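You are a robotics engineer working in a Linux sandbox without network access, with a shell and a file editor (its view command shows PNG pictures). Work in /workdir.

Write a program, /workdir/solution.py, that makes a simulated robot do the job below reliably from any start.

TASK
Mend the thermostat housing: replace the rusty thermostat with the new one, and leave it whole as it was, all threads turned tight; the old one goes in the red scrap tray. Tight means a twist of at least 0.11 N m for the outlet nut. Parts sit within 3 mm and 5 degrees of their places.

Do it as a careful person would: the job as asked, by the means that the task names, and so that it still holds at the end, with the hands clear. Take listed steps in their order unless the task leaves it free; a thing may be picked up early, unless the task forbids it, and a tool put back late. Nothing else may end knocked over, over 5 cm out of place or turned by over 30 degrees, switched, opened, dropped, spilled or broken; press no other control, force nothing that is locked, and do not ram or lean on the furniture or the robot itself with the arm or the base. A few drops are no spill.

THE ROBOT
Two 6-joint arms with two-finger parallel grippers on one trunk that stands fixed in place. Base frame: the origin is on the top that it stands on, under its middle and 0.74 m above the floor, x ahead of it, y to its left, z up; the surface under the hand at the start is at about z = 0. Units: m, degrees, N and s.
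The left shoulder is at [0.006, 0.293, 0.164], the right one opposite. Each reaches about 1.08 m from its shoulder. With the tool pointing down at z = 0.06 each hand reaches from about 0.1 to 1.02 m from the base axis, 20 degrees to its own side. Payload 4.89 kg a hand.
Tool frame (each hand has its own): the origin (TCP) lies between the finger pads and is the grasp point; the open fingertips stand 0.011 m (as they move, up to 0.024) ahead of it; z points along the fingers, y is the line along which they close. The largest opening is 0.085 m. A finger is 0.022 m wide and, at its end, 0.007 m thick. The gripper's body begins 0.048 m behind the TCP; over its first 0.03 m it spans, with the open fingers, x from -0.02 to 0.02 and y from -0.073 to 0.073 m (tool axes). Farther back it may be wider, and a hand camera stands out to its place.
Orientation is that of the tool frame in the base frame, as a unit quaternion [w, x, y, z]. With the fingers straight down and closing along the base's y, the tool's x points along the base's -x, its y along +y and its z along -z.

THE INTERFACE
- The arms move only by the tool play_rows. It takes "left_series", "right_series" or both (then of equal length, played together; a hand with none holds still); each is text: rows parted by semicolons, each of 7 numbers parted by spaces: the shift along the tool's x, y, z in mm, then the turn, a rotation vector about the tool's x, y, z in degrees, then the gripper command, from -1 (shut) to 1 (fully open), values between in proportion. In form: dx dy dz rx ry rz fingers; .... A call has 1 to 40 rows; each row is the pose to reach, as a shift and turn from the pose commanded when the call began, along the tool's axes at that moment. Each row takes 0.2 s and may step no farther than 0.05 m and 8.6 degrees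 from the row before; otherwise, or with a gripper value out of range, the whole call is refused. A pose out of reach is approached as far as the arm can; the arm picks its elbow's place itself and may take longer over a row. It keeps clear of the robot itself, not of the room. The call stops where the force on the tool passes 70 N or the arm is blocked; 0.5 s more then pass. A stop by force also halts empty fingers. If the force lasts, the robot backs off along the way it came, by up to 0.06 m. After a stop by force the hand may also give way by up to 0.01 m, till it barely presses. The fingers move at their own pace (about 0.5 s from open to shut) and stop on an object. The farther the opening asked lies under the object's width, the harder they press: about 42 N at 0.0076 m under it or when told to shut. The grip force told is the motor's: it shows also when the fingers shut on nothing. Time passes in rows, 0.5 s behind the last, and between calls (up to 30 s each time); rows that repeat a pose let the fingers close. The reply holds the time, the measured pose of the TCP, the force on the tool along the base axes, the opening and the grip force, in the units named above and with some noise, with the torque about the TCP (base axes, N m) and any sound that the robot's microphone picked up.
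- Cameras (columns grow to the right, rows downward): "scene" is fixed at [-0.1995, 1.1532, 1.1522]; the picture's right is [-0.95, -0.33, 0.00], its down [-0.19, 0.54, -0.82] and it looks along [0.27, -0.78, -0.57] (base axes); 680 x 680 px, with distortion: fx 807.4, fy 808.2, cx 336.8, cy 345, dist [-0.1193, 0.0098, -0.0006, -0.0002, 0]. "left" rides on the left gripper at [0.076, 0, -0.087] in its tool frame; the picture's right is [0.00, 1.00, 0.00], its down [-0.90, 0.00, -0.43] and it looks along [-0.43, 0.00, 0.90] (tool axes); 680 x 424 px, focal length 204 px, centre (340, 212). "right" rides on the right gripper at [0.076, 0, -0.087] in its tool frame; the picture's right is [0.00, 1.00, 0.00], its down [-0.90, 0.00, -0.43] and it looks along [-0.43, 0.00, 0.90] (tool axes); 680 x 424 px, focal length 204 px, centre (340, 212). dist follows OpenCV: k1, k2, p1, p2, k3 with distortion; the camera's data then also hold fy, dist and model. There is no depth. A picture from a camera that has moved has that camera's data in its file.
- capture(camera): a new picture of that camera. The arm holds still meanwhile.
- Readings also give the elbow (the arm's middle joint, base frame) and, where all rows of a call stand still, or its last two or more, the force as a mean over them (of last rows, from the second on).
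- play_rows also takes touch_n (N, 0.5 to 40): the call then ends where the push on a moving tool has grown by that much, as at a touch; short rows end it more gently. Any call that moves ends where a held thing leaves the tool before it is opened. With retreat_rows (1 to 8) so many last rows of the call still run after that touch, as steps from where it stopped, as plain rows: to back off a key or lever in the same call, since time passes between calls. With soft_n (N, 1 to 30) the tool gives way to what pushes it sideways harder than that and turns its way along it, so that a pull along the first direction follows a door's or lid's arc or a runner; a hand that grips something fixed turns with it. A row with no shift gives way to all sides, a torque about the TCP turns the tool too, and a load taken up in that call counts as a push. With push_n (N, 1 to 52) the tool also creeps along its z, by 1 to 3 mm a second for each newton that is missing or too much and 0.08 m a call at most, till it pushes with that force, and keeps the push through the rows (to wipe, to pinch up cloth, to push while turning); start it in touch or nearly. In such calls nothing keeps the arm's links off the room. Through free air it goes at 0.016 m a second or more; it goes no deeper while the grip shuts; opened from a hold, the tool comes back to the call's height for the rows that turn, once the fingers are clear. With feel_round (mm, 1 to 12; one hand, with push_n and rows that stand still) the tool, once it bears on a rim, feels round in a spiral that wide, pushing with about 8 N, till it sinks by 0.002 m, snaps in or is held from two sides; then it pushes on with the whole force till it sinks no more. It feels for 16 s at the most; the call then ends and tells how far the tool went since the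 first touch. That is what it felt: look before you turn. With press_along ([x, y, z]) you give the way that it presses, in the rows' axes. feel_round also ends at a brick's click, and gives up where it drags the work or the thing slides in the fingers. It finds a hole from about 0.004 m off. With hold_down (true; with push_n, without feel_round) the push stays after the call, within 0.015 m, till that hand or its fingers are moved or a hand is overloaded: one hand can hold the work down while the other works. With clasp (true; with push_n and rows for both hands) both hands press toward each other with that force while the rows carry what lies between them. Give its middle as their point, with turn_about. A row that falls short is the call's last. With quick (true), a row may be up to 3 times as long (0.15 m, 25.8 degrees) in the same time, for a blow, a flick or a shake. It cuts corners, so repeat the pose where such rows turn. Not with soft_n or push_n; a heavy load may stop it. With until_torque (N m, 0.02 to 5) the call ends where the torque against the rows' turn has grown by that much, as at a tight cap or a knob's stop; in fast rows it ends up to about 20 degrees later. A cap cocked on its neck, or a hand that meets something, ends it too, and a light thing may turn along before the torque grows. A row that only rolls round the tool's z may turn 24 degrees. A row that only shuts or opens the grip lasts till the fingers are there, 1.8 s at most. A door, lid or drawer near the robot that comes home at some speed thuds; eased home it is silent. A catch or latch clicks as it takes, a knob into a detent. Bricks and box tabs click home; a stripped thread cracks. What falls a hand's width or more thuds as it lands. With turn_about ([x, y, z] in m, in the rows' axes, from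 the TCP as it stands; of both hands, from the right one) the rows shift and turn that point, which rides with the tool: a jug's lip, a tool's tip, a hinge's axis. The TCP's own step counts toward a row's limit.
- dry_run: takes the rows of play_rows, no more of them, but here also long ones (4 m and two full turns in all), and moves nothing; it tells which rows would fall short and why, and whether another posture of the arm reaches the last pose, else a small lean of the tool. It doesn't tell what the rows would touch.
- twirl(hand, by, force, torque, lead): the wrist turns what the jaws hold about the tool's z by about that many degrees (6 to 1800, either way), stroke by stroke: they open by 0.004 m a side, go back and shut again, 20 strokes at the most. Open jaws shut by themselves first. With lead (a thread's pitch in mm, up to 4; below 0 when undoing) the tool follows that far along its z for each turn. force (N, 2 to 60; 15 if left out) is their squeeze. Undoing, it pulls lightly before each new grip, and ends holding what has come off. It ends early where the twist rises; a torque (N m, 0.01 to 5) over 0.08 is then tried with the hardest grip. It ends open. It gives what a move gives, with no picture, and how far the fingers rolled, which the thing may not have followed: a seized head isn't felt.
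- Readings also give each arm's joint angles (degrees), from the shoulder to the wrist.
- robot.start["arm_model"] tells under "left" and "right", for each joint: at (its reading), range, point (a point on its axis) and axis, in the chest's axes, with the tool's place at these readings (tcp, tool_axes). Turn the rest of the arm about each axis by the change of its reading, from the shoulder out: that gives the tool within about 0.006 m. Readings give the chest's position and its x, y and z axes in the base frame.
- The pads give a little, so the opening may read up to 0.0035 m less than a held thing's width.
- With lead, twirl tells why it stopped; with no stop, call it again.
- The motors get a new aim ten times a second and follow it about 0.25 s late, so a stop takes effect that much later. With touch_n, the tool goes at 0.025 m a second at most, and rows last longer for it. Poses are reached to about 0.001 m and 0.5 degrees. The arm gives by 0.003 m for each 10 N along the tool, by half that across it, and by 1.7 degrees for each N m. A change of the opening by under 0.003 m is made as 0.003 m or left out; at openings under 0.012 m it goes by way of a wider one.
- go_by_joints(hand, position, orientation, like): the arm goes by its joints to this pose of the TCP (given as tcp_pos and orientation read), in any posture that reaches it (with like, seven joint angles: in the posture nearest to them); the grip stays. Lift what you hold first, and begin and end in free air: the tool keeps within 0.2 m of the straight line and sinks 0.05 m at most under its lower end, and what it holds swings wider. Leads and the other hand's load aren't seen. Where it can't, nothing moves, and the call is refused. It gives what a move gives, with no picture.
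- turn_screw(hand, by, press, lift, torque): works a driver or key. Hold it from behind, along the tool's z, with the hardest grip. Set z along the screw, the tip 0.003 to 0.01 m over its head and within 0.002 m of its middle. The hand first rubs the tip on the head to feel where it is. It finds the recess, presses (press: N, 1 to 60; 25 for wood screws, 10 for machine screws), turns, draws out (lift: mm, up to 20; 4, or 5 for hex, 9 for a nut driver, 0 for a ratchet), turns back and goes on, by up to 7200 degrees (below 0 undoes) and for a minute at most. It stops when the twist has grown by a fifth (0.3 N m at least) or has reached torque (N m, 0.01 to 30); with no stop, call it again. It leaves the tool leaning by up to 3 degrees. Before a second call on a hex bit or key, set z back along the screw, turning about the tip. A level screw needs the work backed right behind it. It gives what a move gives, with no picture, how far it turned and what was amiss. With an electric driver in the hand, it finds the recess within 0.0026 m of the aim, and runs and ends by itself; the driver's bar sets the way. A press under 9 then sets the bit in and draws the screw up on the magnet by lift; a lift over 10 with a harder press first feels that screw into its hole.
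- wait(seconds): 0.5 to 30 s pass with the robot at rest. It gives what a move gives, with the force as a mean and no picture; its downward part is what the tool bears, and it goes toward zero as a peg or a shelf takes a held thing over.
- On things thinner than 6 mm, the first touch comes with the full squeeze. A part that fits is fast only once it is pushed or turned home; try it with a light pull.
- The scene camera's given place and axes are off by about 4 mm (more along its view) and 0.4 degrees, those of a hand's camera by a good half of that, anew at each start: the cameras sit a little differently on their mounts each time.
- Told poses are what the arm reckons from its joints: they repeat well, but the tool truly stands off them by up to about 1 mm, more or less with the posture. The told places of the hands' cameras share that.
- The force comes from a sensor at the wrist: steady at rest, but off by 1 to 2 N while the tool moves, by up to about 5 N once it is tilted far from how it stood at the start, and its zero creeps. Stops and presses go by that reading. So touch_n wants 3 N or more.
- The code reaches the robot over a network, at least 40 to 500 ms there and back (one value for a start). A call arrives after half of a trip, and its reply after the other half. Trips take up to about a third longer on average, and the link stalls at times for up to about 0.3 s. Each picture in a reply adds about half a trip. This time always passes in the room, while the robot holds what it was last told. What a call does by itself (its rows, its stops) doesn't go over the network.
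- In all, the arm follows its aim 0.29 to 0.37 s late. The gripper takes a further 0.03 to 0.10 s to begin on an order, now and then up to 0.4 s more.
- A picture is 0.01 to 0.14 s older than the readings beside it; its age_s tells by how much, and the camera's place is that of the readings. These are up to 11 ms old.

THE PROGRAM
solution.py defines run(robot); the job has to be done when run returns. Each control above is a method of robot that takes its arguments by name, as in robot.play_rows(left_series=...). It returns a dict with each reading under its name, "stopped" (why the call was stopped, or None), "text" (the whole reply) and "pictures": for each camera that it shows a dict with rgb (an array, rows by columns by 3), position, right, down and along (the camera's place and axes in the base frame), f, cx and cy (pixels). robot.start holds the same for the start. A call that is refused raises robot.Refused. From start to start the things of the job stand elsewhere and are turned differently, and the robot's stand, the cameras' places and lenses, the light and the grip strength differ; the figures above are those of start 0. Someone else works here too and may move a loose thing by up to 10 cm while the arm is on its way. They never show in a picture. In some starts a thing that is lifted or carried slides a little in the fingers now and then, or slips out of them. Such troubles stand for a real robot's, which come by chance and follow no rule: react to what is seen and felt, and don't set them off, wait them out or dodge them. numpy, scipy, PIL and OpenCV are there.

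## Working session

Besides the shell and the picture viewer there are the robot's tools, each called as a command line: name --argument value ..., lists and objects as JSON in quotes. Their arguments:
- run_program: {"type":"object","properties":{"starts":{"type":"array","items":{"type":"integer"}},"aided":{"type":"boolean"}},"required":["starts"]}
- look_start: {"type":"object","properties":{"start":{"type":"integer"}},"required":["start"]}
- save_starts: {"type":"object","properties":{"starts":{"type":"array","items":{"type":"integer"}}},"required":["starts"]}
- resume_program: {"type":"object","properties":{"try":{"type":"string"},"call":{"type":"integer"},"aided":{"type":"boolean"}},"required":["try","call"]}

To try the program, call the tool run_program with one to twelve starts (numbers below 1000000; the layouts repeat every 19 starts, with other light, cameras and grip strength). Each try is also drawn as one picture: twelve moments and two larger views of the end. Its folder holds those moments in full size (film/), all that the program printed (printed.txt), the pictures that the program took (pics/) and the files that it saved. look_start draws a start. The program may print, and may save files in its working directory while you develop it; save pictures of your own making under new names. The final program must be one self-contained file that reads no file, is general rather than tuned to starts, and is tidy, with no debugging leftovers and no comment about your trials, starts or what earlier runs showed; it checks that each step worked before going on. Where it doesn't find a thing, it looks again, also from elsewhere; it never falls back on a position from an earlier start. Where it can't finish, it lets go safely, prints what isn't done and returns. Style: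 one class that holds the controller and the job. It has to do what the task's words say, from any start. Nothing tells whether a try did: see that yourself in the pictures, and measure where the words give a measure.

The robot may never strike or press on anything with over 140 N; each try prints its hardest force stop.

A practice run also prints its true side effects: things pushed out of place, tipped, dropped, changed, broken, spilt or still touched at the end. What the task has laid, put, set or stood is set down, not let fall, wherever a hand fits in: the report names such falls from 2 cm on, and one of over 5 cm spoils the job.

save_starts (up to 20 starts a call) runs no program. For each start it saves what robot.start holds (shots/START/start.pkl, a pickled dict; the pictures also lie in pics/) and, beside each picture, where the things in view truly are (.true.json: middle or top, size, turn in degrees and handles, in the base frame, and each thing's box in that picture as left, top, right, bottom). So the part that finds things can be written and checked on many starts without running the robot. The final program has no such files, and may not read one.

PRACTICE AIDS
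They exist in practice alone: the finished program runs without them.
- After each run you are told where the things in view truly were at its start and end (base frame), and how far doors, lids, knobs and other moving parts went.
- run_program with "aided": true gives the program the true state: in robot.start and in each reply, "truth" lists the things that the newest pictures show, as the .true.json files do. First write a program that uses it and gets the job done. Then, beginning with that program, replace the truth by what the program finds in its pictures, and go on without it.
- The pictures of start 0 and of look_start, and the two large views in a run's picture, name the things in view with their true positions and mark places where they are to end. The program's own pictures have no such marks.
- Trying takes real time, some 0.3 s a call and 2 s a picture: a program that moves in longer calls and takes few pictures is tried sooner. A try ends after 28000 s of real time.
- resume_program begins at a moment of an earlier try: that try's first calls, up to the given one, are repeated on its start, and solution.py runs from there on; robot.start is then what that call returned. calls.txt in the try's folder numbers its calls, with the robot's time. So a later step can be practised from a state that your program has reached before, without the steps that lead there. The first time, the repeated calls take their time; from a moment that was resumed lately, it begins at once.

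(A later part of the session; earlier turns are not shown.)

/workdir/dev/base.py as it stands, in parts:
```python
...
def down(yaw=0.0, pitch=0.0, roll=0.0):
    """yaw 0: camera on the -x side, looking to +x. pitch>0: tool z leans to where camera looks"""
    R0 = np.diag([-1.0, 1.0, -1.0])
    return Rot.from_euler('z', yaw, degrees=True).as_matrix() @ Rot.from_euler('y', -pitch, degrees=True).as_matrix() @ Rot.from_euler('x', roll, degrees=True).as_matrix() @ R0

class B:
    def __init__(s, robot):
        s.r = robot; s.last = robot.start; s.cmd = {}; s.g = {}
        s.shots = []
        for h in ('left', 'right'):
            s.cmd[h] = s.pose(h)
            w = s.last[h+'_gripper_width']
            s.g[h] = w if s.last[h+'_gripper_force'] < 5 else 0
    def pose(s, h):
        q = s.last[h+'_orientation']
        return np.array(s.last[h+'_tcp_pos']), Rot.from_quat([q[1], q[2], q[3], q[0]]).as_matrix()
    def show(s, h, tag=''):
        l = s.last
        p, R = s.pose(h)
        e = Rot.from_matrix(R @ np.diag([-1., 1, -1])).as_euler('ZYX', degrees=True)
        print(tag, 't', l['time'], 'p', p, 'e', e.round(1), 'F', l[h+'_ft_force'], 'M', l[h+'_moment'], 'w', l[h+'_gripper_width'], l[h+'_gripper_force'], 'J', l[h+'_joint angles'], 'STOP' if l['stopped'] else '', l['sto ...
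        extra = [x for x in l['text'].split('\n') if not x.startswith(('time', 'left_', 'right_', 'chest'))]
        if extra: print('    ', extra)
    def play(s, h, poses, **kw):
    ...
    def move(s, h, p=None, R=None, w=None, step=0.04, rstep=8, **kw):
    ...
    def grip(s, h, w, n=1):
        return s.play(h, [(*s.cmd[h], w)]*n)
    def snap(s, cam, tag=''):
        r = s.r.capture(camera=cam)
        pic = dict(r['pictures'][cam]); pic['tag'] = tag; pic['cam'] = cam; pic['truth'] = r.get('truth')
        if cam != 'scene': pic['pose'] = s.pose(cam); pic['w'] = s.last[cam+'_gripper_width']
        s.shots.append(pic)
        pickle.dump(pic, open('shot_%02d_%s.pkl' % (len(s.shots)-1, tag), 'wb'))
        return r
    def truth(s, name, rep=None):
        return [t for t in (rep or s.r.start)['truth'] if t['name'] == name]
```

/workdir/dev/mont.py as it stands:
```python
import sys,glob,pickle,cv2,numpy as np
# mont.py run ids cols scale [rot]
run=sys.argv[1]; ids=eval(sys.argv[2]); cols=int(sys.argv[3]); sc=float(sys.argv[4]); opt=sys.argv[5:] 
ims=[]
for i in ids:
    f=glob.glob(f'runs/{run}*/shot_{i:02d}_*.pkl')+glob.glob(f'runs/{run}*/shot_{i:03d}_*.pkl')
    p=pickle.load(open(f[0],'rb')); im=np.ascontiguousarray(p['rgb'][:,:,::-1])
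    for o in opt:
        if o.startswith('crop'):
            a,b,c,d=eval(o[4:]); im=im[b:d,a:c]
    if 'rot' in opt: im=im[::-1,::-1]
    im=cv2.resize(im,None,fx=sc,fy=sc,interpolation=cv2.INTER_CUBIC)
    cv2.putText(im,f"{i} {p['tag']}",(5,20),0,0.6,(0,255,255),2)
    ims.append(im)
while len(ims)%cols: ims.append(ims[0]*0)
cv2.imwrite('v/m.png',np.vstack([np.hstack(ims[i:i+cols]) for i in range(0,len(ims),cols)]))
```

View /workdir/v/m.png

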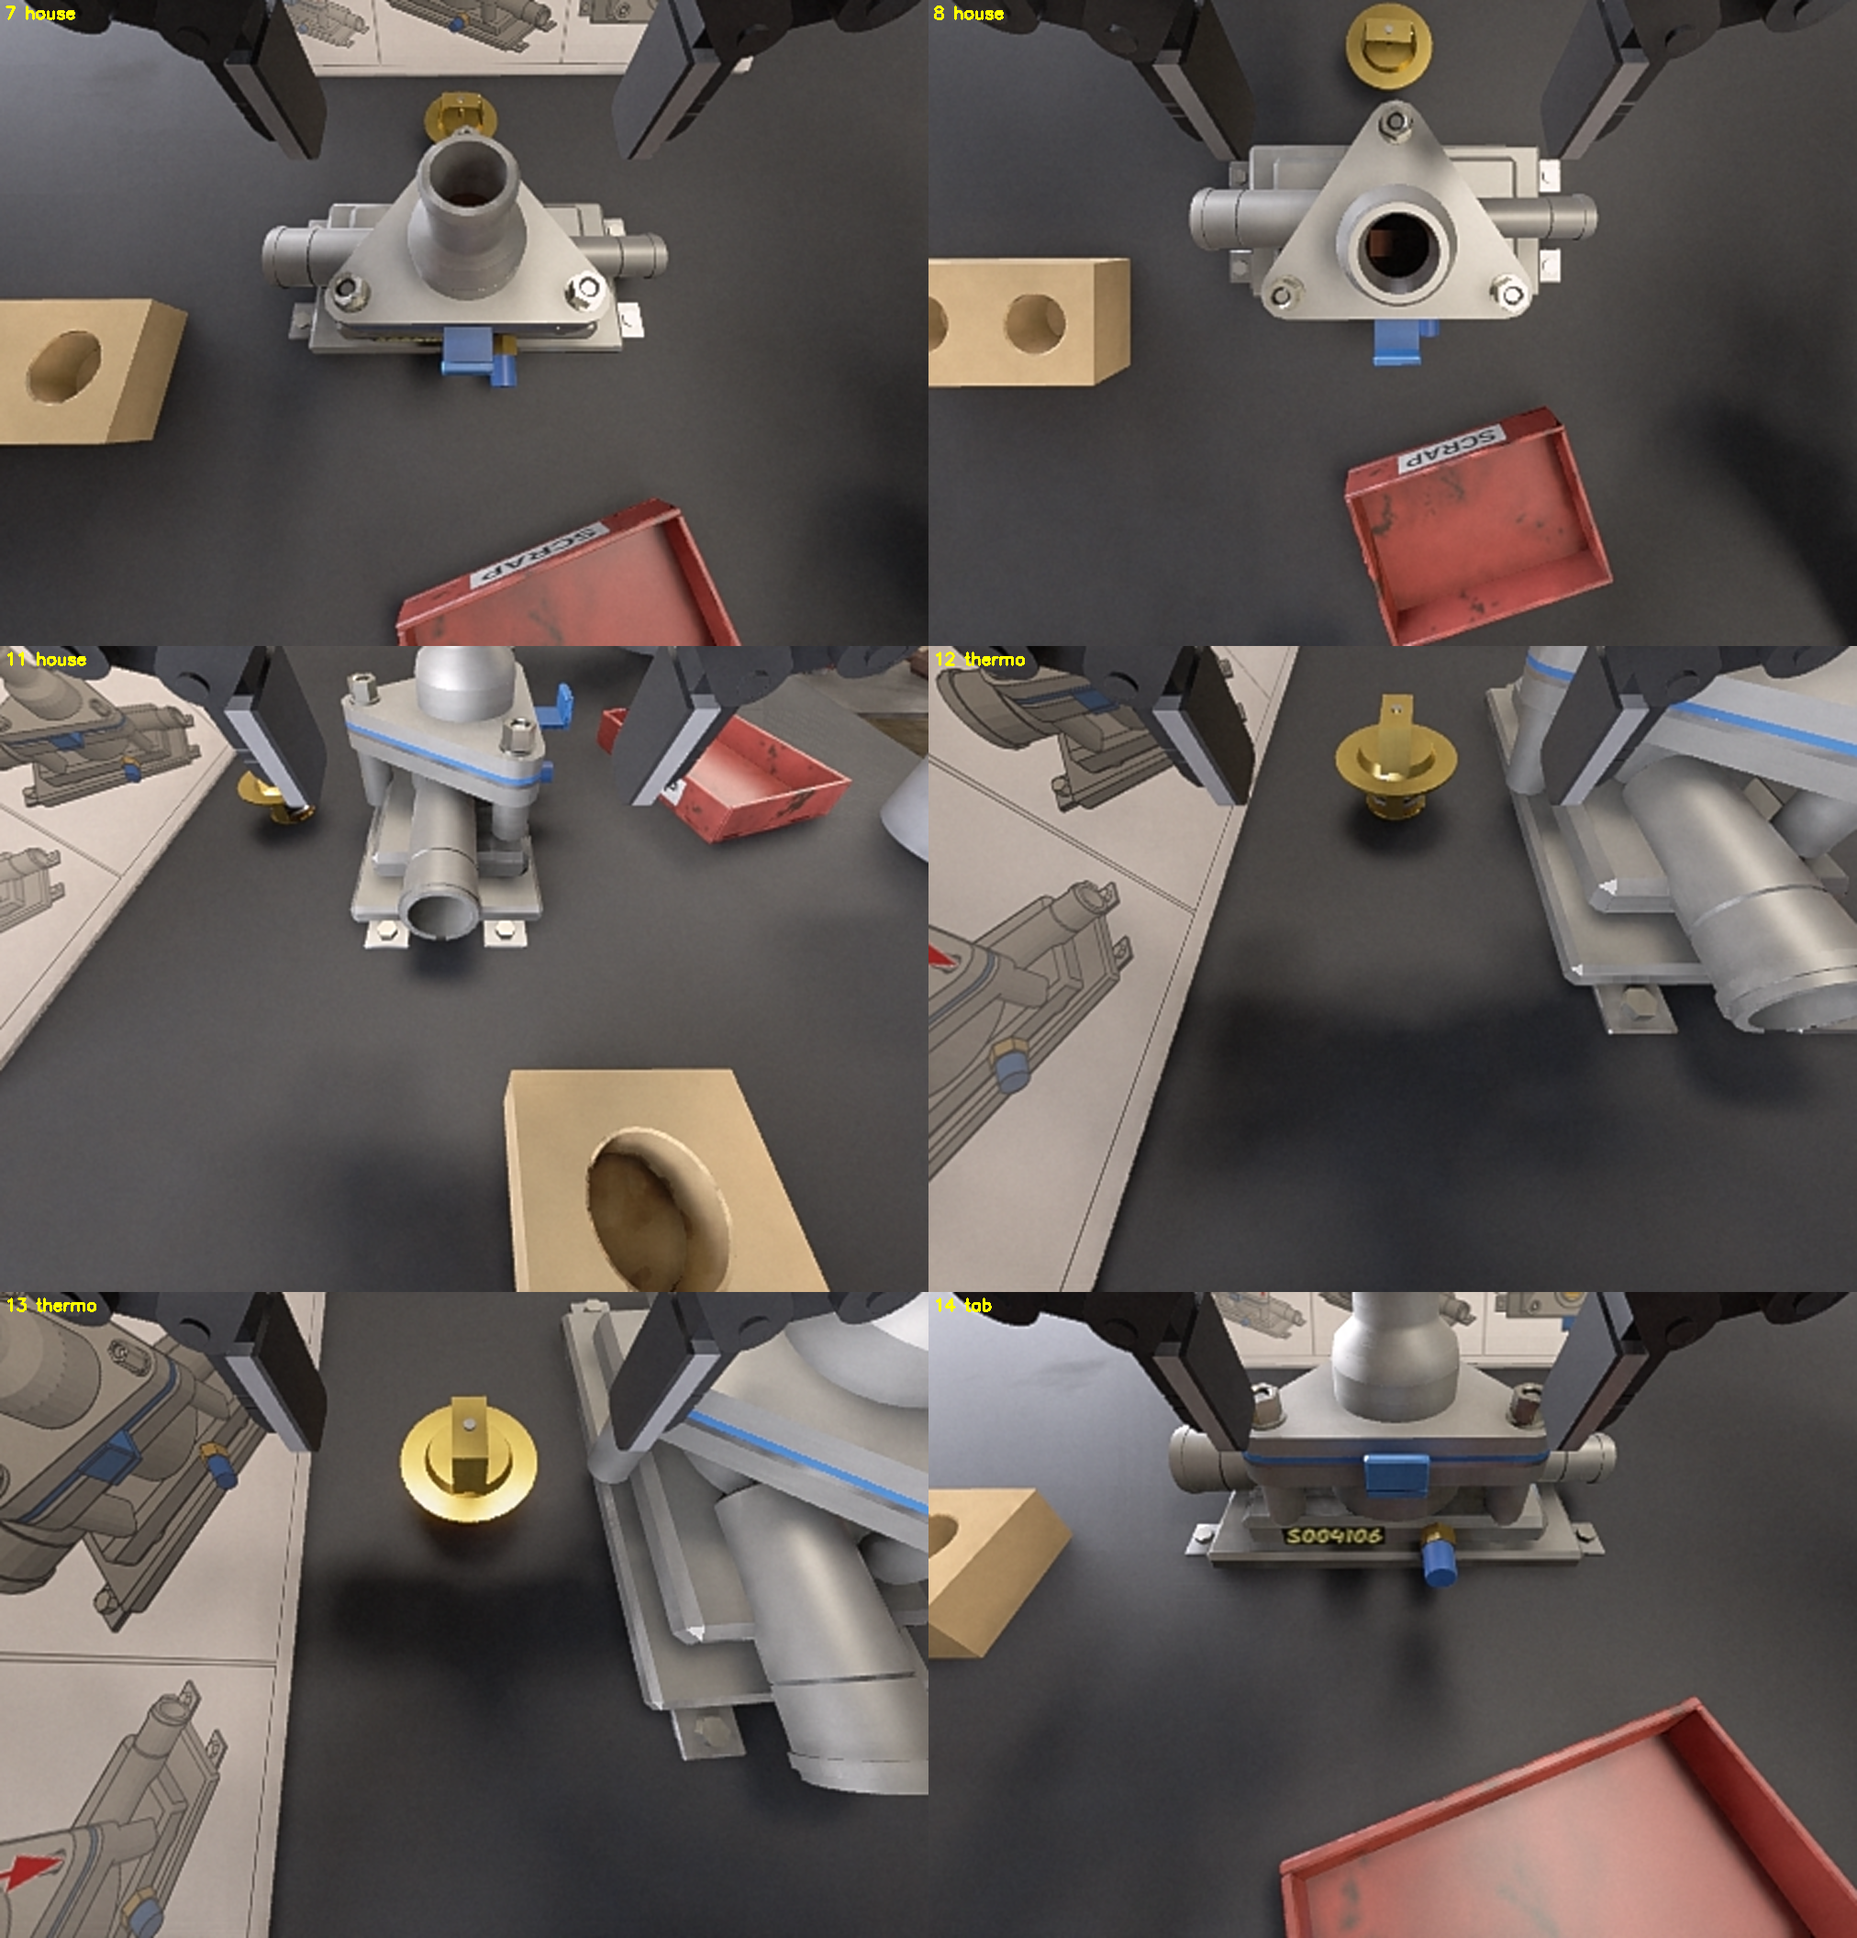

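```bash
cd /workdir; sed -i "s/('time', 'left_', 'right_', 'chest')/('time', 'left_', 'right_', 'chest', 'left joints', 'right joints')/" dev/base.py; sed -i "s/^class B:/np.set_printoptions(suppress=True, precision=4, linewidth=200)\nclass B:/" dev/base.py
cat > dev/e2.py <<'EOF'

def run(robot):
    b = B(robot)
    h='left'
    b.move('right',[0.35,-0.45,0.39])
    def nuts(): 
        r=b.snap(h,'nut'); print('   nuts',[(t['centre'],t['yaw'],t['tilt'],t['foot_top_z']) for t in b.truth('outlet nut',r)])
    b.move(h,[0.2,0.1,0.39])
    b.move(h,[0.2,0.1,0.05])
    for w in (0.0,0.013,0.03,0.05):
        b.move(h,[0.2,0.1,0.03],w=w); b.grip(h,w,3)
        b.move(h,[0.2,0.1,0.01],step=0.001,touch_n=3); b.show(h,'touch %.3f'%w)
        b.last=robot.wait(seconds=0.5); b.show(h)
    b.move(h,[0.2,0.1,0.2],w=0.026)
    b.move(h,[0.306,0.023,0.2],down(0))
    b.move(h,[0.306,0.023,0.125]); nuts()
    b.move(h,[0.306,0.023,0.1075],touch_n=5); b.show(h); nuts()
    b.grip(h,0.009,2); b.show(h); nuts()
    for k in range(6):
        b.last=robot.twirl(hand=h,by=-360,lead=-1.25,force=25); b.cmd[h]=b.pose(h); b.show(h,'twirl'); nuts()
        print({k:v for k,v in b.last.items() if not k.startswith(('left','right','chest','truth','text'))})
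        if b.last[h+'_gripper_force']>3: break
EOF
cat dev/base.py dev/e2.py > solution.py
```

```text
(no output)
```

run_program --starts '[0]' --aided true

```text
start 0: the program ran to its end; ended at 52 s after 29 calls; force stops 0; side effects: none; picture: runs/003_start0/film.png
truly, at the start (base frame, m): new thermostat middle [0.447, -0.027, 0.026], turned -93.0 degrees; outlet gasket middle [0.335, -0.03, 0.077], turned -90.0 degrees; water outlet middle [0.346, -0.03, 0.109], turned -90.0 degrees; outlet nut middle [0.386, -0.03, 0.086], turned -90.0 degrees; outlet nut middle [0.306, 0.023, 0.086], turned -90.0 degrees; outlet nut middle [0.306, -0.083, 0.086], turned -90.0 degrees; leaflet middle [0.613, -0.059, 0.133], turned -90.0 degrees; thermostat stand middle [0.28, 0.22, 0.017], turned -90.0 degrees
truly, at the end (base frame, m): new thermostat middle [0.447, -0.027, 0.026], turned -93.0 degrees; outlet gasket middle [0.335, -0.03, 0.077], turned -90.0 degrees; water outlet middle [0.346, -0.03, 0.109], turned -90.0 degrees; outlet nut middle [0.386, -0.03, 0.086], turned -90.0 degrees; outlet nut middle [0.306, 0.023, 0.086], turned -90.0 degrees; outlet nut middle [0.306, -0.083, 0.086], turned -90.0 degrees; red scrap tray top [0.147, -0.08, 0.004], turned 108.0 degrees; red scrap tray middle [0.147, -0.08, 0.014], turned 108.0 degrees; thermostat stand middle [0.28, 0.22, 0.017], turned -90.0 degrees; leaflet middle [0.613, -0.059, 0.133], turned -90.0 degrees; air flow sensor middle [0.29, -0.49, 0.013], turned 1.0 degrees
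long as the tool got"]
 t 30.1 p [0.2002 0.1003 0.0238] e [0.  0.1 0.1] F [-1.1, -0.7, -0.1] M [0.1, -0.18, 0.0] w 0.0301 0.0 J [43.7, 0.1, 0.0, 145.4, 145.4, 90.0, 43.7]  
touch 0.050 t 36.9 p [0.2005 0.0995 0.0212] e [0.  0.1 0. ] F [0.0, 0.1, 0.2] M [0.0, -0.04, 0.03] w 0.0499 0.1 J [43.8, 0.7, 0.0, 145.5, 146.1, 90.0, 43.8] STOP stopped in row 11 (left hand): the force on the tool changed by as much as was asked; the commanded pose now lies on the row's line, as far along as the tool got
     ["stopped in row 11 (left hand): the force on the tool changed by as much as was asked; the commanded pose now lies on the row's line, as far along as the tool got"]
 t 38.3 p [0.2005 0.0995 0.0212] e [0.  0.1 0. ] F [-0.2, -0.2, 0.3] M [0.04, -0.05, 0.01] w 0.0499 0.1 J [43.8, 0.7, 0.0, 145.4, 146.1, 90.0, 43.8]  
   nuts [([0.386, -0.03, 0.086], -90.0, 0, [0.08, 0.092]), ([0.306, 0.023, 0.086], -90.0, 0, [0.08, 0.092]), ([0.306, -0.083, 0.086], -90.0, 0, [0.08, 0.092])]
 t 45.8 p [0.3055 0.0231 0.1258] e [ 0.   0.  -0.1] F [-1.0, -0.3, 0.1] M [0.09, -0.09, -0.01] w 0.0259 0.3 J [41.6, 3.1, 0.0, 121.1, 124.3, 89.9, 41.5] STOP stopped in row 1 (left hand): the force on the tool changed by as much as was asked; the commanded pose now lies on the row's line, as far along as the tool got
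     ["stopped in row 1 (left hand): the force on the tool changed by as much as was asked; the commanded pose now lies on the row's line, as far along as the tool got"]
   nuts [([0.386, -0.03, 0.086], -90.0, 0, [0.08, 0.092]), ([0.306, 0.023, 0.086], -90.0, 0, [0.08, 0.092]), ([0.306, -0.083, 0.086], -90.0, 0, [0.08, 0.092])]
 t 48.2 p [0.3056 0.023  0.1259] e [0.  0.1 0. ] F [-0.6, -0.6, -0.5] M [0.09, -0.09, 0.01] w 0.0096 0.1 J [41.6, 3.2, 0.0, 121.1, 124.2, 90.0, 41.6]  
   nuts [([0.386, -0.03, 0.086], -90.0, 0, [0.08, 0.092]), ([0.306, 0.023, 0.086], -90.0, 0, [0.08, 0.092]), ([0.306, -0.083, 0.086], -90.0, 0, [0.08, 0.092])]
twirl t 51.4 p [0.3056 0.023  0.1259] e [0. 0. 0.] F [-0.2, -0.7, -0.2] M [0.08, -0.04, 0.02] w 0.0 33.7 J [41.6, 3.2, 0.0, 121.1, 124.2, 90.0, 41.6] STOP the jaws are shut, and hold nothing
     ['fingers rolled: 0.0', 'strokes: 0', 'stopped: the jaws are shut, and hold nothing']
   nuts [([0.386, -0.03, 0.086], -90.0, 0, [0.08, 0.092]), ([0.306, 0.023, 0.086], -90.0, 0, [0.08, 0.092]), ([0.306, -0.083, 0.086], -90.0, 0, [0.08, 0.092])]
{'stopped': 'the jaws are shut, and hold nothing', 'time': 51.4, 'fingers rolled': 0.0, 'strokes': 0, 'pictures': {}}
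```

```bash
cd /workdir; cat runs/003*/printed.txt
```

```text
touch 0.000 t 14.1 p [0.1997 0.1    0.0241] e [0.  0.1 0.1] F [-0.3, -0.2, -0.4] M [0.02, -0.07, 0.02] w 0.0 32.8 J [43.8, 0.0, 0.0, 145.4, 145.3, 90.0, 43.8] STOP stopped in row 8 (left hand): the force on the tool changed by as much as was asked; the commanded pose now lies on the row's line, as far along as the tool got
     ["stopped in row 8 (left hand): the force on the tool changed by as much as was asked; the commanded pose now lies on the row's line, as far along as the tool got"]
 t 15.5 p [0.1997 0.1    0.0242] e [0.  0.1 0.1] F [-0.4, -0.4, -0.1] M [0.05, -0.06, 0.01] w 0.0 33.6 J [43.8, 0.0, 0.0, 145.4, 145.3, 90.0, 43.8]  
touch 0.013 t 21.6 p [0.1998 0.1    0.0243] e [0.  0.1 0.1] F [0.2, -1.2, -0.1] M [0.18, -0.01, 0.01] w 0.0128 0.0 J [43.8, 0.0, 0.0, 145.4, 145.2, 90.0, 43.8] STOP stopped in row 8 (left hand): the force on the tool changed by as much as was asked; the commanded pose now lies on the row's line, as far along as the tool got
     ["stopped in row 8 (left hand): the force on the tool changed by as much as was asked; the commanded pose now lies on the row's line, as far along as the tool got"]
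 t 23.0 p [0.1998 0.0999 0.0243] e [0.  0.1 0.1] F [0.4, -1.2, -0.4] M [0.19, 0.02, 0.01] w 0.0128 0.0 J [43.8, 0.0, 0.0, 145.4, 145.2, 90.0, 43.8]  
touch 0.030 t 28.7 p [0.2002 0.1003 0.0238] e [0.  0.1 0.1] F [-1.5, -0.9, 0.0] M [0.12, -0.24, 0.01] w 0.0301 0.1 J [43.7, 0.1, 0.0, 145.4, 145.4, 90.0, 43.7] STOP stopped in row 8 (left hand): the force on the tool changed by as much as was asked; the commanded pose now lies on the row's line, as far along as the tool got
     ["stopped in row 8 (left hand): the force on the tool changed by as much as was asked; the commanded pose now lies on the row's line, as far along as the tool got"]
 t 30.1 p [0.2002 0.1003 0.0238] e [0.  0.1 0.1] F [-1.1, -0.7, -0.1] M [0.1, -0.18, 0.0] w 0.0301 0.0 J [43.7, 0.1, 0.0, 145.4, 145.4, 90.0, 43.7]  
touch 0.050 t 36.9 p [0.2005 0.0995 0.0212] e [0.  0.1 0. ] F [0.0, 0.1, 0.2] M [0.0, -0.04, 0.03] w 0.0499 0.1 J [43.8, 0.7, 0.0, 145.5, 146.1, 90.0, 43.8] STOP stopped in row 11 (left hand): the force on the tool changed by as much as was asked; the commanded pose now lies on the row's line, as far along as the tool got
     ["stopped in row 11 (left hand): the force on the tool changed by as much as was asked; the commanded pose now lies on the row's line, as far along as the tool got"]
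 t 38.3 p [0.2005 0.0995 0.0212] e [0.  0.1 0. ] F [-0.2, -0.2, 0.3] M [0.04, -0.05, 0.01] w 0.0499 0.1 J [43.8, 0.7, 0.0, 145.4, 146.1, 90.0, 43.8]  
   nuts [([0.386, -0.03, 0.086], -90.0, 0, [0.08, 0.092]), ([0.306, 0.023, 0.086], -90.0, 0, [0.08, 0.092]), ([0.306, -0.083, 0.086], -90.0, 0, [0.08, 0.092])]
 t 45.8 p [0.3055 0.0231 0.1258] e [ 0.   0.  -0.1] F [-1.0, -0.3, 0.1] M [0.09, -0.09, -0.01] w 0.0259 0.3 J [41.6, 3.1, 0.0, 121.1, 124.3, 89.9, 41.5] STOP stopped in row 1 (left hand): the force on the tool changed by as much as was asked; the commanded pose now lies on the row's line, as far along as the tool got
     ["stopped in row 1 (left hand): the force on the tool changed by as much as was asked; the commanded pose now lies on the row's line, as far along as the tool got"]
   nuts [([0.386, -0.03, 0.086], -90.0, 0, [0.08, 0.092]), ([0.306, 0.023, 0.086], -90.0, 0, [0.08, 0.092]), ([0.306, -0.083, 0.086], -90.0, 0, [0.08, 0.092])]
 t 48.2 p [0.3056 0.023  0.1259] e [0.  0.1 0. ] F [-0.6, -0.6, -0.5] M [0.09, -0.09, 0.01] w 0.0096 0.1 J [41.6, 3.2, 0.0, 121.1, 124.2, 90.0, 41.6]  
   nuts [([0.386, -0.03, 0.086], -90.0, 0, [0.08, 0.092]), ([0.306, 0.023, 0.086], -90.0, 0, [0.08, 0.092]), ([0.306, -0.083, 0.086], -90.0, 0, [0.08, 0.092])]
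twirl t 51.4 p [0.3056 0.023  0.1259] e [0. 0. 0.] F [-0.2, -0.7, -0.2] M [0.08, -0.04, 0.02] w 0.0 33.7 J [41.6, 3.2, 0.0, 121.1, 124.2, 90.0, 41.6] STOP the jaws are shut, and hold nothing
     ['fingers rolled: 0.0', 'strokes: 0', 'stopped: the jaws are shut, and hold nothing']
   nuts [([0.386, -0.03, 0.086], -90.0, 0, [0.08, 0.092]), ([0.306, 0.023, 0.086], -90.0, 0, [0.08, 0.092]), ([0.306, -0.083, 0.086], -90.0, 0, [0.08, 0.092])]
{'stopped': 'the jaws are shut, and hold nothing', 'time': 51.4, 'fingers rolled': 0.0, 'strokes': 0, 'pictures': {}}
```

```bash
cd /workdir; python3 dev/mont.py 003 "[0,1,2,3]" 2 1.4 rot
```

```text
(no output)
```

View /workdir/v/m.png

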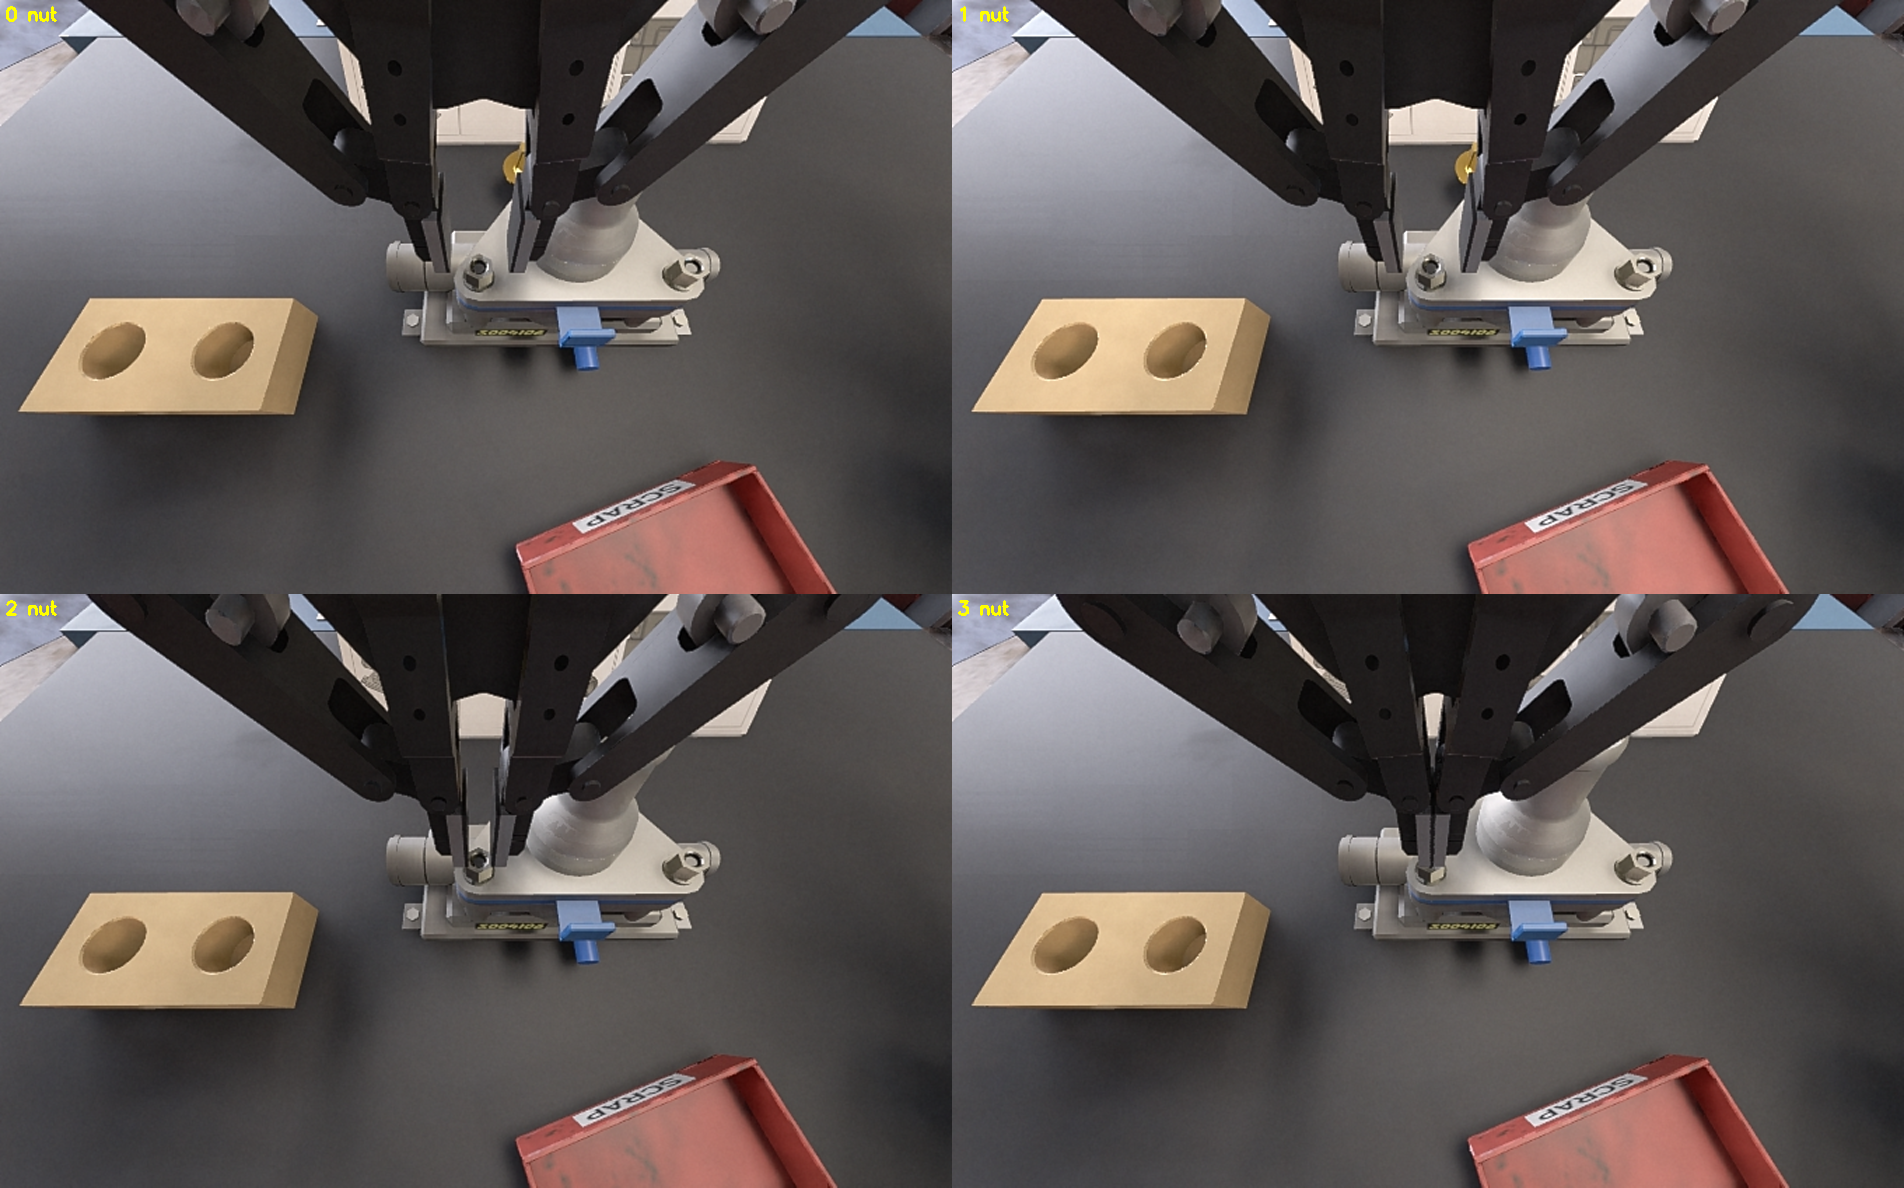

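```bash
cd /workdir; python3 - <<'EOF'
s=open('dev/base.py').read()
s=s.replace("'J', l[h+'_joint angles'], 'STOP' if l['stopped'] else '', l['stopped'] or '')","'J7', l[h+'_joint angles'][-1], 'STOP' if l['stopped'] else '')")
open('dev/base.py','w').write(s)
EOF
cat > dev/e2.py <<'EOF'

def run(robot):
    b = B(robot)
    h='left'
    b.move('right',[0.35,-0.45,0.39])
    def nuts(): 
        r=b.snap(h,'nut'); print('   nuts',[(t['centre'],t['yaw'],t['tilt'],t['foot_top_z']) for t in b.truth('outlet nut',r) if t['centre'][1]>0])
    c=-65.6
    b.move(h,[0.306,0.023,0.3],down(-60),w=0.024)
    b.move(h,[0.306,0.023,0.125]); nuts()
    P=np.array([0.306,0.023,0.1075])
    b.move(h,P,touch_n=5); b.show(h); nuts()
    b.grip(h,0.005,2); b.show(h); nuts()
    b.move(h,R=down(c+30),rstep=6); b.show(h); nuts()
    for k in range(40):
        b.play(h,[(P,down(c+30),0.021)]+[(P,down(c+a),0.021) for a in (10,-10,-30,-30)]+[(P,down(c-30),0.009)]+[(P,down(c+a),0.009) for a in (-10,10,30)]); b.show(h,'stroke %d'%k)
        b.play(h,[(P+[0,0,0.002],down(c+30),0.009)]*3); b.show(h,'pull')
        if k%2==0: nuts()
        if b.last[h+'_ft_force'][2]>-1.5: break
    nuts()
    b.move(h,P+[0,0,0.02],touch_n=5,step=0.002); b.show(h); nuts()
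EOF
cat dev/base.py dev/e2.py > solution.py
```

```text
(no output)
```

run_program --starts '[0]' --aided true

```text
start 0: the program ran to its end; ended at 80 s after 41 calls; force stops 0; side effects: wj stat nut is still touched; picture: runs/004_start0/film.png
truly, at the start (base frame, m): new thermostat middle [0.447, -0.027, 0.026], turned -93.0 degrees; outlet gasket middle [0.335, -0.03, 0.077], turned -90.0 degrees; water outlet middle [0.346, -0.03, 0.109], turned -90.0 degrees; outlet nut middle [0.386, -0.03, 0.086], turned -90.0 degrees; outlet nut middle [0.306, 0.023, 0.086], turned -90.0 degrees; outlet nut middle [0.306, -0.083, 0.086], turned -90.0 degrees; leaflet middle [0.613, -0.059, 0.133], turned -90.0 degrees; thermostat stand middle [0.28, 0.22, 0.017], turned -90.0 degrees
truly, at the end (base frame, m): new thermostat middle [0.447, -0.027, 0.026], turned -93.0 degrees; outlet gasket middle [0.335, -0.03, 0.077], turned -90.0 degrees; water outlet middle [0.346, -0.03, 0.109], turned -90.0 degrees; outlet nut middle [0.386, -0.03, 0.086], turned -90.0 degrees; outlet nut middle [0.306, 0.023, 0.088], turned -126.0 degrees; outlet nut middle [0.306, -0.083, 0.086], turned -90.0 degrees; red scrap tray top [0.147, -0.08, 0.004], turned 108.0 degrees; red scrap tray middle [0.147, -0.08, 0.014], turned 108.0 degrees; thermostat stand middle [0.28, 0.22, 0.017], turned -90.0 degrees; leaflet middle [0.613, -0.059, 0.133], turned -90.0 degrees; air flow sensor middle [0.29, -0.49, 0.013], turned 1.0 degrees
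72] e [-35.7  -0.3  -0. ] F [0.5, -0.5, -6.0] M [0.01, -0.03, 0.03] w 0.0128 20.2 J7 5.9 
stroke 4 t 41.4 p [0.3059 0.0228 0.1076] e [-35.6  -0.1   0. ] F [-0.2, -0.4, -0.6] M [0.07, -0.06, -0.02] w 0.0128 20.3 J7 6.1 
pull t 43.1 p [0.3059 0.0228 0.1076] e [-35.5  -0.1   0. ] F [0.0, -1.2, -7.0] M [0.1, -0.09, 0.02] w 0.0128 20.1 J7 6.1 
   nuts [([0.306, 0.023, 0.087], -126.0, 0, [0.081, 0.093])]
stroke 5 t 47.2 p [0.306  0.0227 0.1075] e [-35.6  -0.3   0.1] F [-0.4, -0.1, -0.2] M [0.04, -0.07, -0.01] w 0.0128 14.3 J7 6.0 
pull t 48.9 p [0.306  0.0228 0.1075] e [-35.5  -0.3   0.1] F [-0.1, -1.1, -6.7] M [0.07, -0.12, 0.01] w 0.0128 14.6 J7 6.1 
stroke 6 t 52.5 p [0.306  0.0228 0.1078] e [-35.4  -0.1  -0.1] F [-1.3, 0.3, 1.8] M [0.01, -0.14, -0.02] w 0.0128 20.2 J7 6.1 
pull t 54.2 p [0.306  0.0228 0.1078] e [-35.5  -0.1  -0.1] F [-0.5, -0.6, -3.9] M [0.04, -0.14, 0.03] w 0.0128 20.3 J7 6.0 
   nuts [([0.306, 0.023, 0.087], -6.0, 0, [0.081, 0.093])]
stroke 7 t 58.3 p [0.3061 0.0228 0.1082] e [-35.6  -0.1  -0.1] F [0.1, 0.2, 2.2] M [0.08, 0.07, -0.01] w 0.0131 19.5 J7 5.8 
pull t 60.0 p [0.3061 0.0228 0.1081] e [-35.5  -0.1  -0.1] F [0.6, -0.6, -3.1] M [0.04, 0.0, 0.02] w 0.0131 20.4 J7 5.9 
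stroke 8 t 63.5 p [0.3062 0.0228 0.1085] e [-35.7  -0.1  -0.1] F [-0.7, 1.1, 3.3] M [-0.01, -0.04, -0.01] w 0.0128 19.6 J7 5.8 
pull t 65.2 p [0.3062 0.0229 0.1085] e [-35.6  -0.1  -0.1] F [0.4, -0.4, -3.1] M [0.03, -0.02, 0.0] w 0.0128 20.0 J7 5.9 
   nuts [([0.306, 0.023, 0.088], 115.0, 0, [0.082, 0.094])]
stroke 9 t 69.4 p [0.3057 0.0231 0.1085] e [-35.7  -0.3  -0. ] F [-0.6, 1.2, 2.8] M [-0.09, -0.08, -0.01] w 0.0128 20.1 J7 5.8 
pull t 71.0 p [0.3058 0.0231 0.1085] e [-35.6  -0.3  -0. ] F [0.1, 0.1, -2.6] M [-0.06, -0.06, 0.01] w 0.0128 20.1 J7 5.9 
stroke 10 t 74.6 p [0.3062 0.0228 0.1088] e [-35.7  -0.1  -0.1] F [-0.6, 0.0, 2.3] M [0.1, -0.05, -0.02] w 0.0128 20.1 J7 5.8 
pull t 76.5 p [0.3062 0.0228 0.1089] e [-35.6  -0.1  -0.1] F [-0.5, -0.7, -0.8] M [0.11, -0.09, 0.02] w 0.0128 20.5 J7 5.9 
   nuts [([0.306, 0.023, 0.088], -126.0, 0, [0.082, 0.094])]
   nuts [([0.306, 0.023, 0.088], -126.0, 0, [0.082, 0.094])]
 t 79.3 p [0.3062 0.0228 0.1089] e [-35.6  -0.1  -0.1] F [-0.3, -0.4, -1.4] M [0.09, -0.02, 0.01] w 0.0128 20.4 J7 5.9 STOP
     ["stopped in row 3 (left hand): the force on the tool changed by as much as was asked; the commanded pose now lies on the row's line, as far along as the tool got"]
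   nuts [([0.306, 0.023, 0.088], -126.0, 0, [0.082, 0.094])]
```

```bash
cd /workdir; head -40 runs/004*/printed.txt
```

```text
   nuts [([0.306, 0.023, 0.086], -90.0, 0, [0.08, 0.092])]
 t 9.7 p [0.3054 0.0227 0.1075] e [-60.1  -0.1   0.1] F [0.0, 0.4, -0.4] M [-0.06, 0.0, 0.03] w 0.0237 0.1 J7 -18.4 
   nuts [([0.306, 0.023, 0.086], -90.0, 0, [0.08, 0.092])]
 t 12.1 p [0.3059 0.023  0.1077] e [-60.1  -0.1   0.1] F [0.5, -0.5, -0.2] M [0.05, -0.09, 0.02] w 0.0128 29.8 J7 -18.5 
   nuts [([0.306, 0.023, 0.086], -90.0, 0, [0.08, 0.092])]
 t 14.9 p [0.3059 0.023  0.1077] e [-35.7  -0.1   0. ] F [-0.6, 0.2, 0.2] M [-0.01, -0.12, 0.0] w 0.0131 29.4 J7 5.9 
   nuts [([0.306, 0.023, 0.086], -66.0, 0, [0.08, 0.092])]
stroke 0 t 19.2 p [0.306  0.0227 0.1077] e [-35.7  -0.2   0.1] F [0.0, 0.3, -0.3] M [-0.02, -0.07, -0.01] w 0.0131 20.1 J7 5.8 
pull t 20.9 p [0.306  0.0227 0.1077] e [-35.9  -0.2   0.1] F [0.1, -0.1, -3.3] M [-0.03, -0.05, -0.01] w 0.0131 20.1 J7 5.7 
   nuts [([0.306, 0.023, 0.086], -7.0, 0, [0.08, 0.092])]
stroke 1 t 25.1 p [0.3062 0.0226 0.1074] e [-35.7  -0.3   0.1] F [0.4, 0.2, -0.4] M [0.03, -0.04, 0.0] w 0.0131 20.2 J7 5.9 
pull t 26.8 p [0.3062 0.0226 0.1074] e [-35.7  -0.4  -0. ] F [0.0, -0.7, -6.6] M [0.04, -0.12, 0.02] w 0.0131 20.4 J7 5.8 
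stroke 2 t 30.2 p [0.3059 0.0229 0.1077] e [-35.5  -0.1   0. ] F [-0.2, 0.1, 0.3] M [-0.01, -0.04, -0.02] w 0.0128 20.7 J7 6.1 
pull t 31.9 p [0.3059 0.0229 0.1077] e [-35.5  -0.1   0. ] F [0.0, 0.2, -3.2] M [-0.05, -0.06, 0.02] w 0.0128 21.0 J7 6.1 
   nuts [([0.306, 0.023, 0.087], 114.0, 0, [0.081, 0.093])]
stroke 3 t 36.1 p [0.3061 0.0227 0.1072] e [-35.6  -0.2   0.1] F [0.8, 0.2, 0.8] M [0.01, 0.07, -0.01] w 0.0128 20.3 J7 6.0 
pull t 37.8 p [0.3061 0.0227 0.1072] e [-35.7  -0.3  -0. ] F [0.5, -0.5, -6.0] M [0.01, -0.03, 0.03] w 0.0128 20.2 J7 5.9 
stroke 4 t 41.4 p [0.3059 0.0228 0.1076] e [-35.6  -0.1   0. ] F [-0.2, -0.4, -0.6] M [0.07, -0.06, -0.02] w 0.0128 20.3 J7 6.1 
pull t 43.1 p [0.3059 0.0228 0.1076] e [-35.5  -0.1   0. ] F [0.0, -1.2, -7.0] M [0.1, -0.09, 0.02] w 0.0128 20.1 J7 6.1 
   nuts [([0.306, 0.023, 0.087], -126.0, 0, [0.081, 0.093])]
stroke 5 t 47.2 p [0.306  0.0227 0.1075] e [-35.6  -0.3   0.1] F [-0.4, -0.1, -0.2] M [0.04, -0.07, -0.01] w 0.0128 14.3 J7 6.0 
pull t 48.9 p [0.306  0.0228 0.1075] e [-35.5  -0.3   0.1] F [-0.1, -1.1, -6.7] M [0.07, -0.12, 0.01] w 0.0128 14.6 J7 6.1 
stroke 6 t 52.5 p [0.306  0.0228 0.1078] e [-35.4  -0.1  -0.1] F [-1.3, 0.3, 1.8] M [0.01, -0.14, -0.02] w 0.0128 20.2 J7 6.1 
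pull t 54.2 p [0.306  0.0228 0.1078] e [-35.5  -0.1  -0.1] F [-0.5, -0.6, -3.9] M [0.04, -0.14, 0.03] w 0.0128 20.3 J7 6.0 
   nuts [([0.306, 0.023, 0.087], -6.0, 0, [0.081, 0.093])]
stroke 7 t 58.3 p [0.3061 0.0228 0.1082] e [-35.6  -0.1  -0.1] F [0.1, 0.2, 2.2] M [0.08, 0.07, -0.01] w 0.0131 19.5 J7 5.8 
pull t 60.0 p [0.3061 0.0228 0.1081] e [-35.5  -0.1  -0.1] F [0.6, -0.6, -3.1] M [0.04, 0.0, 0.02] w 0.0131 20.4 J7 5.9 
stroke 8 t 63.5 p [0.3062 0.0228 0.1085] e [-35.7  -0.1  -0.1] F [-0.7, 1.1, 3.3] M [-0.01, -0.04, -0.01] w 0.0128 19.6 J7 5.8 
pull t 65.2 p [0.3062 0.0229 0.1085] e [-35.6  -0.1  -0.1] F [0.4, -0.4, -3.1] M [0.03, -0.02, 0.0] w 0.0128 20.0 J7 5.9 
   nuts [([0.306, 0.023, 0.088], 115.0, 0, [0.082, 0.094])]
stroke 9 t 69.4 p [0.3057 0.0231 0.1085] e [-35.7  -0.3  -0. ] F [-0.6, 1.2, 2.8] M [-0.09, -0.08, -0.01] w 0.0128 20.1 J7 5.8 
pull t 71.0 p [0.3058 0.0231 0.1085] e [-35.6  -0.3  -0. ] F [0.1, 0.1, -2.6] M [-0.06, -0.06, 0.01] w 0.0128 20.1 J7 5.9 
stroke 10 t 74.6 p [0.3062 0.0228 0.1088] e [-35.7  -0.1  -0.1] F [-0.6, 0.0, 2.3] M [0.1, -0.05, -0.02] w 0.0128 20.1 J7 5.8 
pull t 76.5 p [0.3062 0.0228 0.1089] e [-35.6  -0.1  -0.1] F [-0.5, -0.7, -0.8] M [0.11, -0.09, 0.02] w 0.0128 20.5 J7 5.9 
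   nuts [([0.306, 0.023, 0.088], -126.0, 0, [0.082, 0.094])]
   nuts [([0.306, 0.023, 0.088], -126.0, 0, [0.082, 0.094])]
 t 79.3 p [0.3062 0.0228 0.1089] e [-35.6  -0.1  -0.1] F [-0.3, -0.4, -1.4] M [0.09, -0.02, 0.01] w 0.0128 20.4 J7 5.9 STOP
     ["stopped in row 3 (left hand): the force on the tool changed by as much as was asked; the commanded pose now lies on the row's line, as far along as the tool got"]
   nuts [([0.306, 0.023, 0.088], -126.0, 0, [0.082, 0.094])]
```

```bash
cd /workdir; tail -5 runs/004*/calls.txt; cat > dev/e2.py <<'EOF'

def run(robot):
    b = B(robot)
    h='left'
    def nuts(): 
        r=b.snap(h,'nut'); print('   nuts',[(t['centre'],t['yaw'],t['tilt'],t['foot_top_z']) for t in b.truth('outlet nut',r) if t['centre'][1]>0])
    c=-65.6
    P=np.array([0.306,0.023,0.1105])
    b.play(h,[(b.cmd[h][0],down(c+30),0.021)]+[(P,down(c+a),0.021) for a in (10,-10,-30,-30)]); b.show(h)
    b.last=robot.twirl(hand=h,by=-75,lead=-1.25,force=20); b.cmd[h]=b.pose(h); b.show(h,'twirl'); nuts()
    b.move(h,P,down(c-15),w=0.021)
    b.last=robot.twirl(hand=h,by=-30,lead=-1.25,force=20); b.cmd[h]=b.pose(h); b.show(h,'twirl'); nuts()
    b.move(h,P,down(c-45),w=0.021)
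    b.last=robot.twirl(hand=h,by=-180,lead=-1.25,force=20); b.cmd[h]=b.pose(h); b.show(h,'twirl'); nuts()
    b.move(h,P+[0,0,0.001],down(c-45),w=0.021)
    b.last=robot.twirl(hand=h,by=-1800,lead=-1.25,force=20); b.cmd[h]=b.pose(h); b.show(h,'twirl'); nuts()
EOF
cat dev/base.py dev/e2.py > solution.py
```

```text
37 76.5 s play_rows
38 77.0 s capture
39 77.6 s capture
40 79.3 s play_rows
41 79.8 s capture
```

resume_program --try "004_start0" --call 40 --aided true

```text
start 0: the program ran to its end; ended at 203 s after 12 calls; force stops 0; side effects: none; picture: runs/005_start0/film.png
truly, at the start (base frame, m): new thermostat middle [0.447, -0.027, 0.026], turned -93.0 degrees; outlet gasket middle [0.335, -0.03, 0.077], turned -90.0 degrees; water outlet middle [0.346, -0.03, 0.109], turned -90.0 degrees; outlet nut middle [0.386, -0.03, 0.086], turned -90.0 degrees; outlet nut middle [0.306, 0.023, 0.086], turned -90.0 degrees; outlet nut middle [0.306, -0.083, 0.086], turned -90.0 degrees; leaflet middle [0.613, -0.059, 0.133], turned -90.0 degrees; thermostat stand middle [0.28, 0.22, 0.017], turned -90.0 degrees
truly, at the end (base frame, m): new thermostat middle [0.447, -0.027, 0.026], turned -93.0 degrees; outlet gasket middle [0.336, -0.03, 0.077], turned -90.0 degrees; water outlet middle [0.346, -0.03, 0.109], turned -90.0 degrees; outlet nut middle [0.386, -0.03, 0.086], turned -90.0 degrees; outlet nut middle [0.306, 0.023, 0.091], turned -99.0 degrees; outlet nut middle [0.306, -0.083, 0.086], turned -90.0 degrees; red scrap tray top [0.147, -0.08, 0.004], turned 108.0 degrees; red scrap tray middle [0.147, -0.08, 0.014], turned 108.0 degrees; thermostat stand middle [0.28, 0.22, 0.017], turned -90.0 degrees; leaflet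 middle [0.613, -0.059, 0.133], turned -90.0 degrees; air flow sensor middle [0.29, -0.49, 0.013], turned 1.0 degrees
 t 81.4 p [0.3051 0.0232 0.1106] e [-95.4   0.1   0.1] F [-0.9, -0.7, -0.5] M [0.1, -0.14, -0.01] w 0.0216 0.1 J7 -53.8 
twirl t 88.9 p [0.3055 0.0229 0.111 ] e [-20.6   0.    0.1] F [0.0, -0.9, 0.3] M [0.13, -0.01, -0.01] w 0.02 0.1 J7 21.0 
     ['fingers rolled: -75.0', 'strokes: 2']
   nuts [([0.306, 0.023, 0.089], -51.0, 0, [0.083, 0.095])]
twirl t 98.2 p [0.3059 0.0229 0.1101] e [-50.3   0.    0. ] F [-0.4, 0.0, -0.2] M [0.0, -0.09, 0.01] w 0.02 0.0 J7 -8.8 
     ['fingers rolled: -30.0', 'strokes: 1']
   nuts [([0.306, 0.023, 0.089], -20.0, 0, [0.083, 0.095])]
twirl t 136.7 p [0.3065 0.0224 0.1113] e [-44.   -1.   -0.2] F [-0.7, -0.7, -0.2] M [0.09, -0.12, 0.01] w 0.04 0.1 J7 -2.7 
     ['fingers rolled: -180.0', 'strokes: 5']
   nuts [([0.306, 0.023, 0.089], 167.0, 0, [0.083, 0.095])]
twirl t 202.3 p [0.3064 0.0231 0.1132] e [-9.2 -0.1 -0.3] F [-1.0, -0.5, -0.9] M [0.07, -0.16, 0.01] w 0.02 0.0 J7 32.2 
     ['fingers rolled: -454.0', 'strokes: 8']
   nuts [([0.306, 0.023, 0.091], -99.0, 0, [0.085, 0.097])]
```

```bash
cd /workdir; tail -3 runs/005*/calls.txt; cat > dev/e2.py <<'EOF'

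def run(robot):
    b = B(robot)
    h='left'
    def nuts(): 
        r=b.snap(h,'nut'); print('   nuts',[(t['centre'],t['yaw'],t['tilt'],t['foot_top_z']) for t in b.truth('outlet nut',r) if t['centre'][1]>0])
    c=-69
    tot=1431
    def P(a): return np.array([0.306,0.023,0.108+a/360*0.00125])
    b.move(h,P(tot),down(c+30),w=0.019)
    def strokes(n):
        nonlocal tot
        rows=[]
        for k in range(n):
            rows+=[(P(tot),down(c+30),0.019)]+[(P(tot),down(c+a),0.019) for a in (7,-16,-30,-30)]+[(P(tot),down(c-30),0.011)]+[(P(tot),down(c+a),0.011) for a in (-7,16,30)]+[(P(tot+60),down(c+30),0.011)]
            tot+=60
        b.play(h,rows); b.show(h,'tot %d'%tot)
    for n in [4,2]+[1]*40:
        strokes(n)
        b.play(h,[(P(tot)+[0,0,0.002],down(c+30),0.011)]*3); b.show(h,'pull')
        if n>1: nuts()
        if b.last[h+'_tcp_pos'][2]>P(tot)[2]+0.0014: break
        b.move(h,P(tot))
    nuts()
    b.move(h,P(tot)+[0,0,0.02],touch_n=5,step=0.002); b.show(h); nuts()
EOF
cat dev/base.py dev/e2.py > solution.py
```

```text
50 140.2 s play_rows
51 202.3 s twirl
52 202.8 s capture
```

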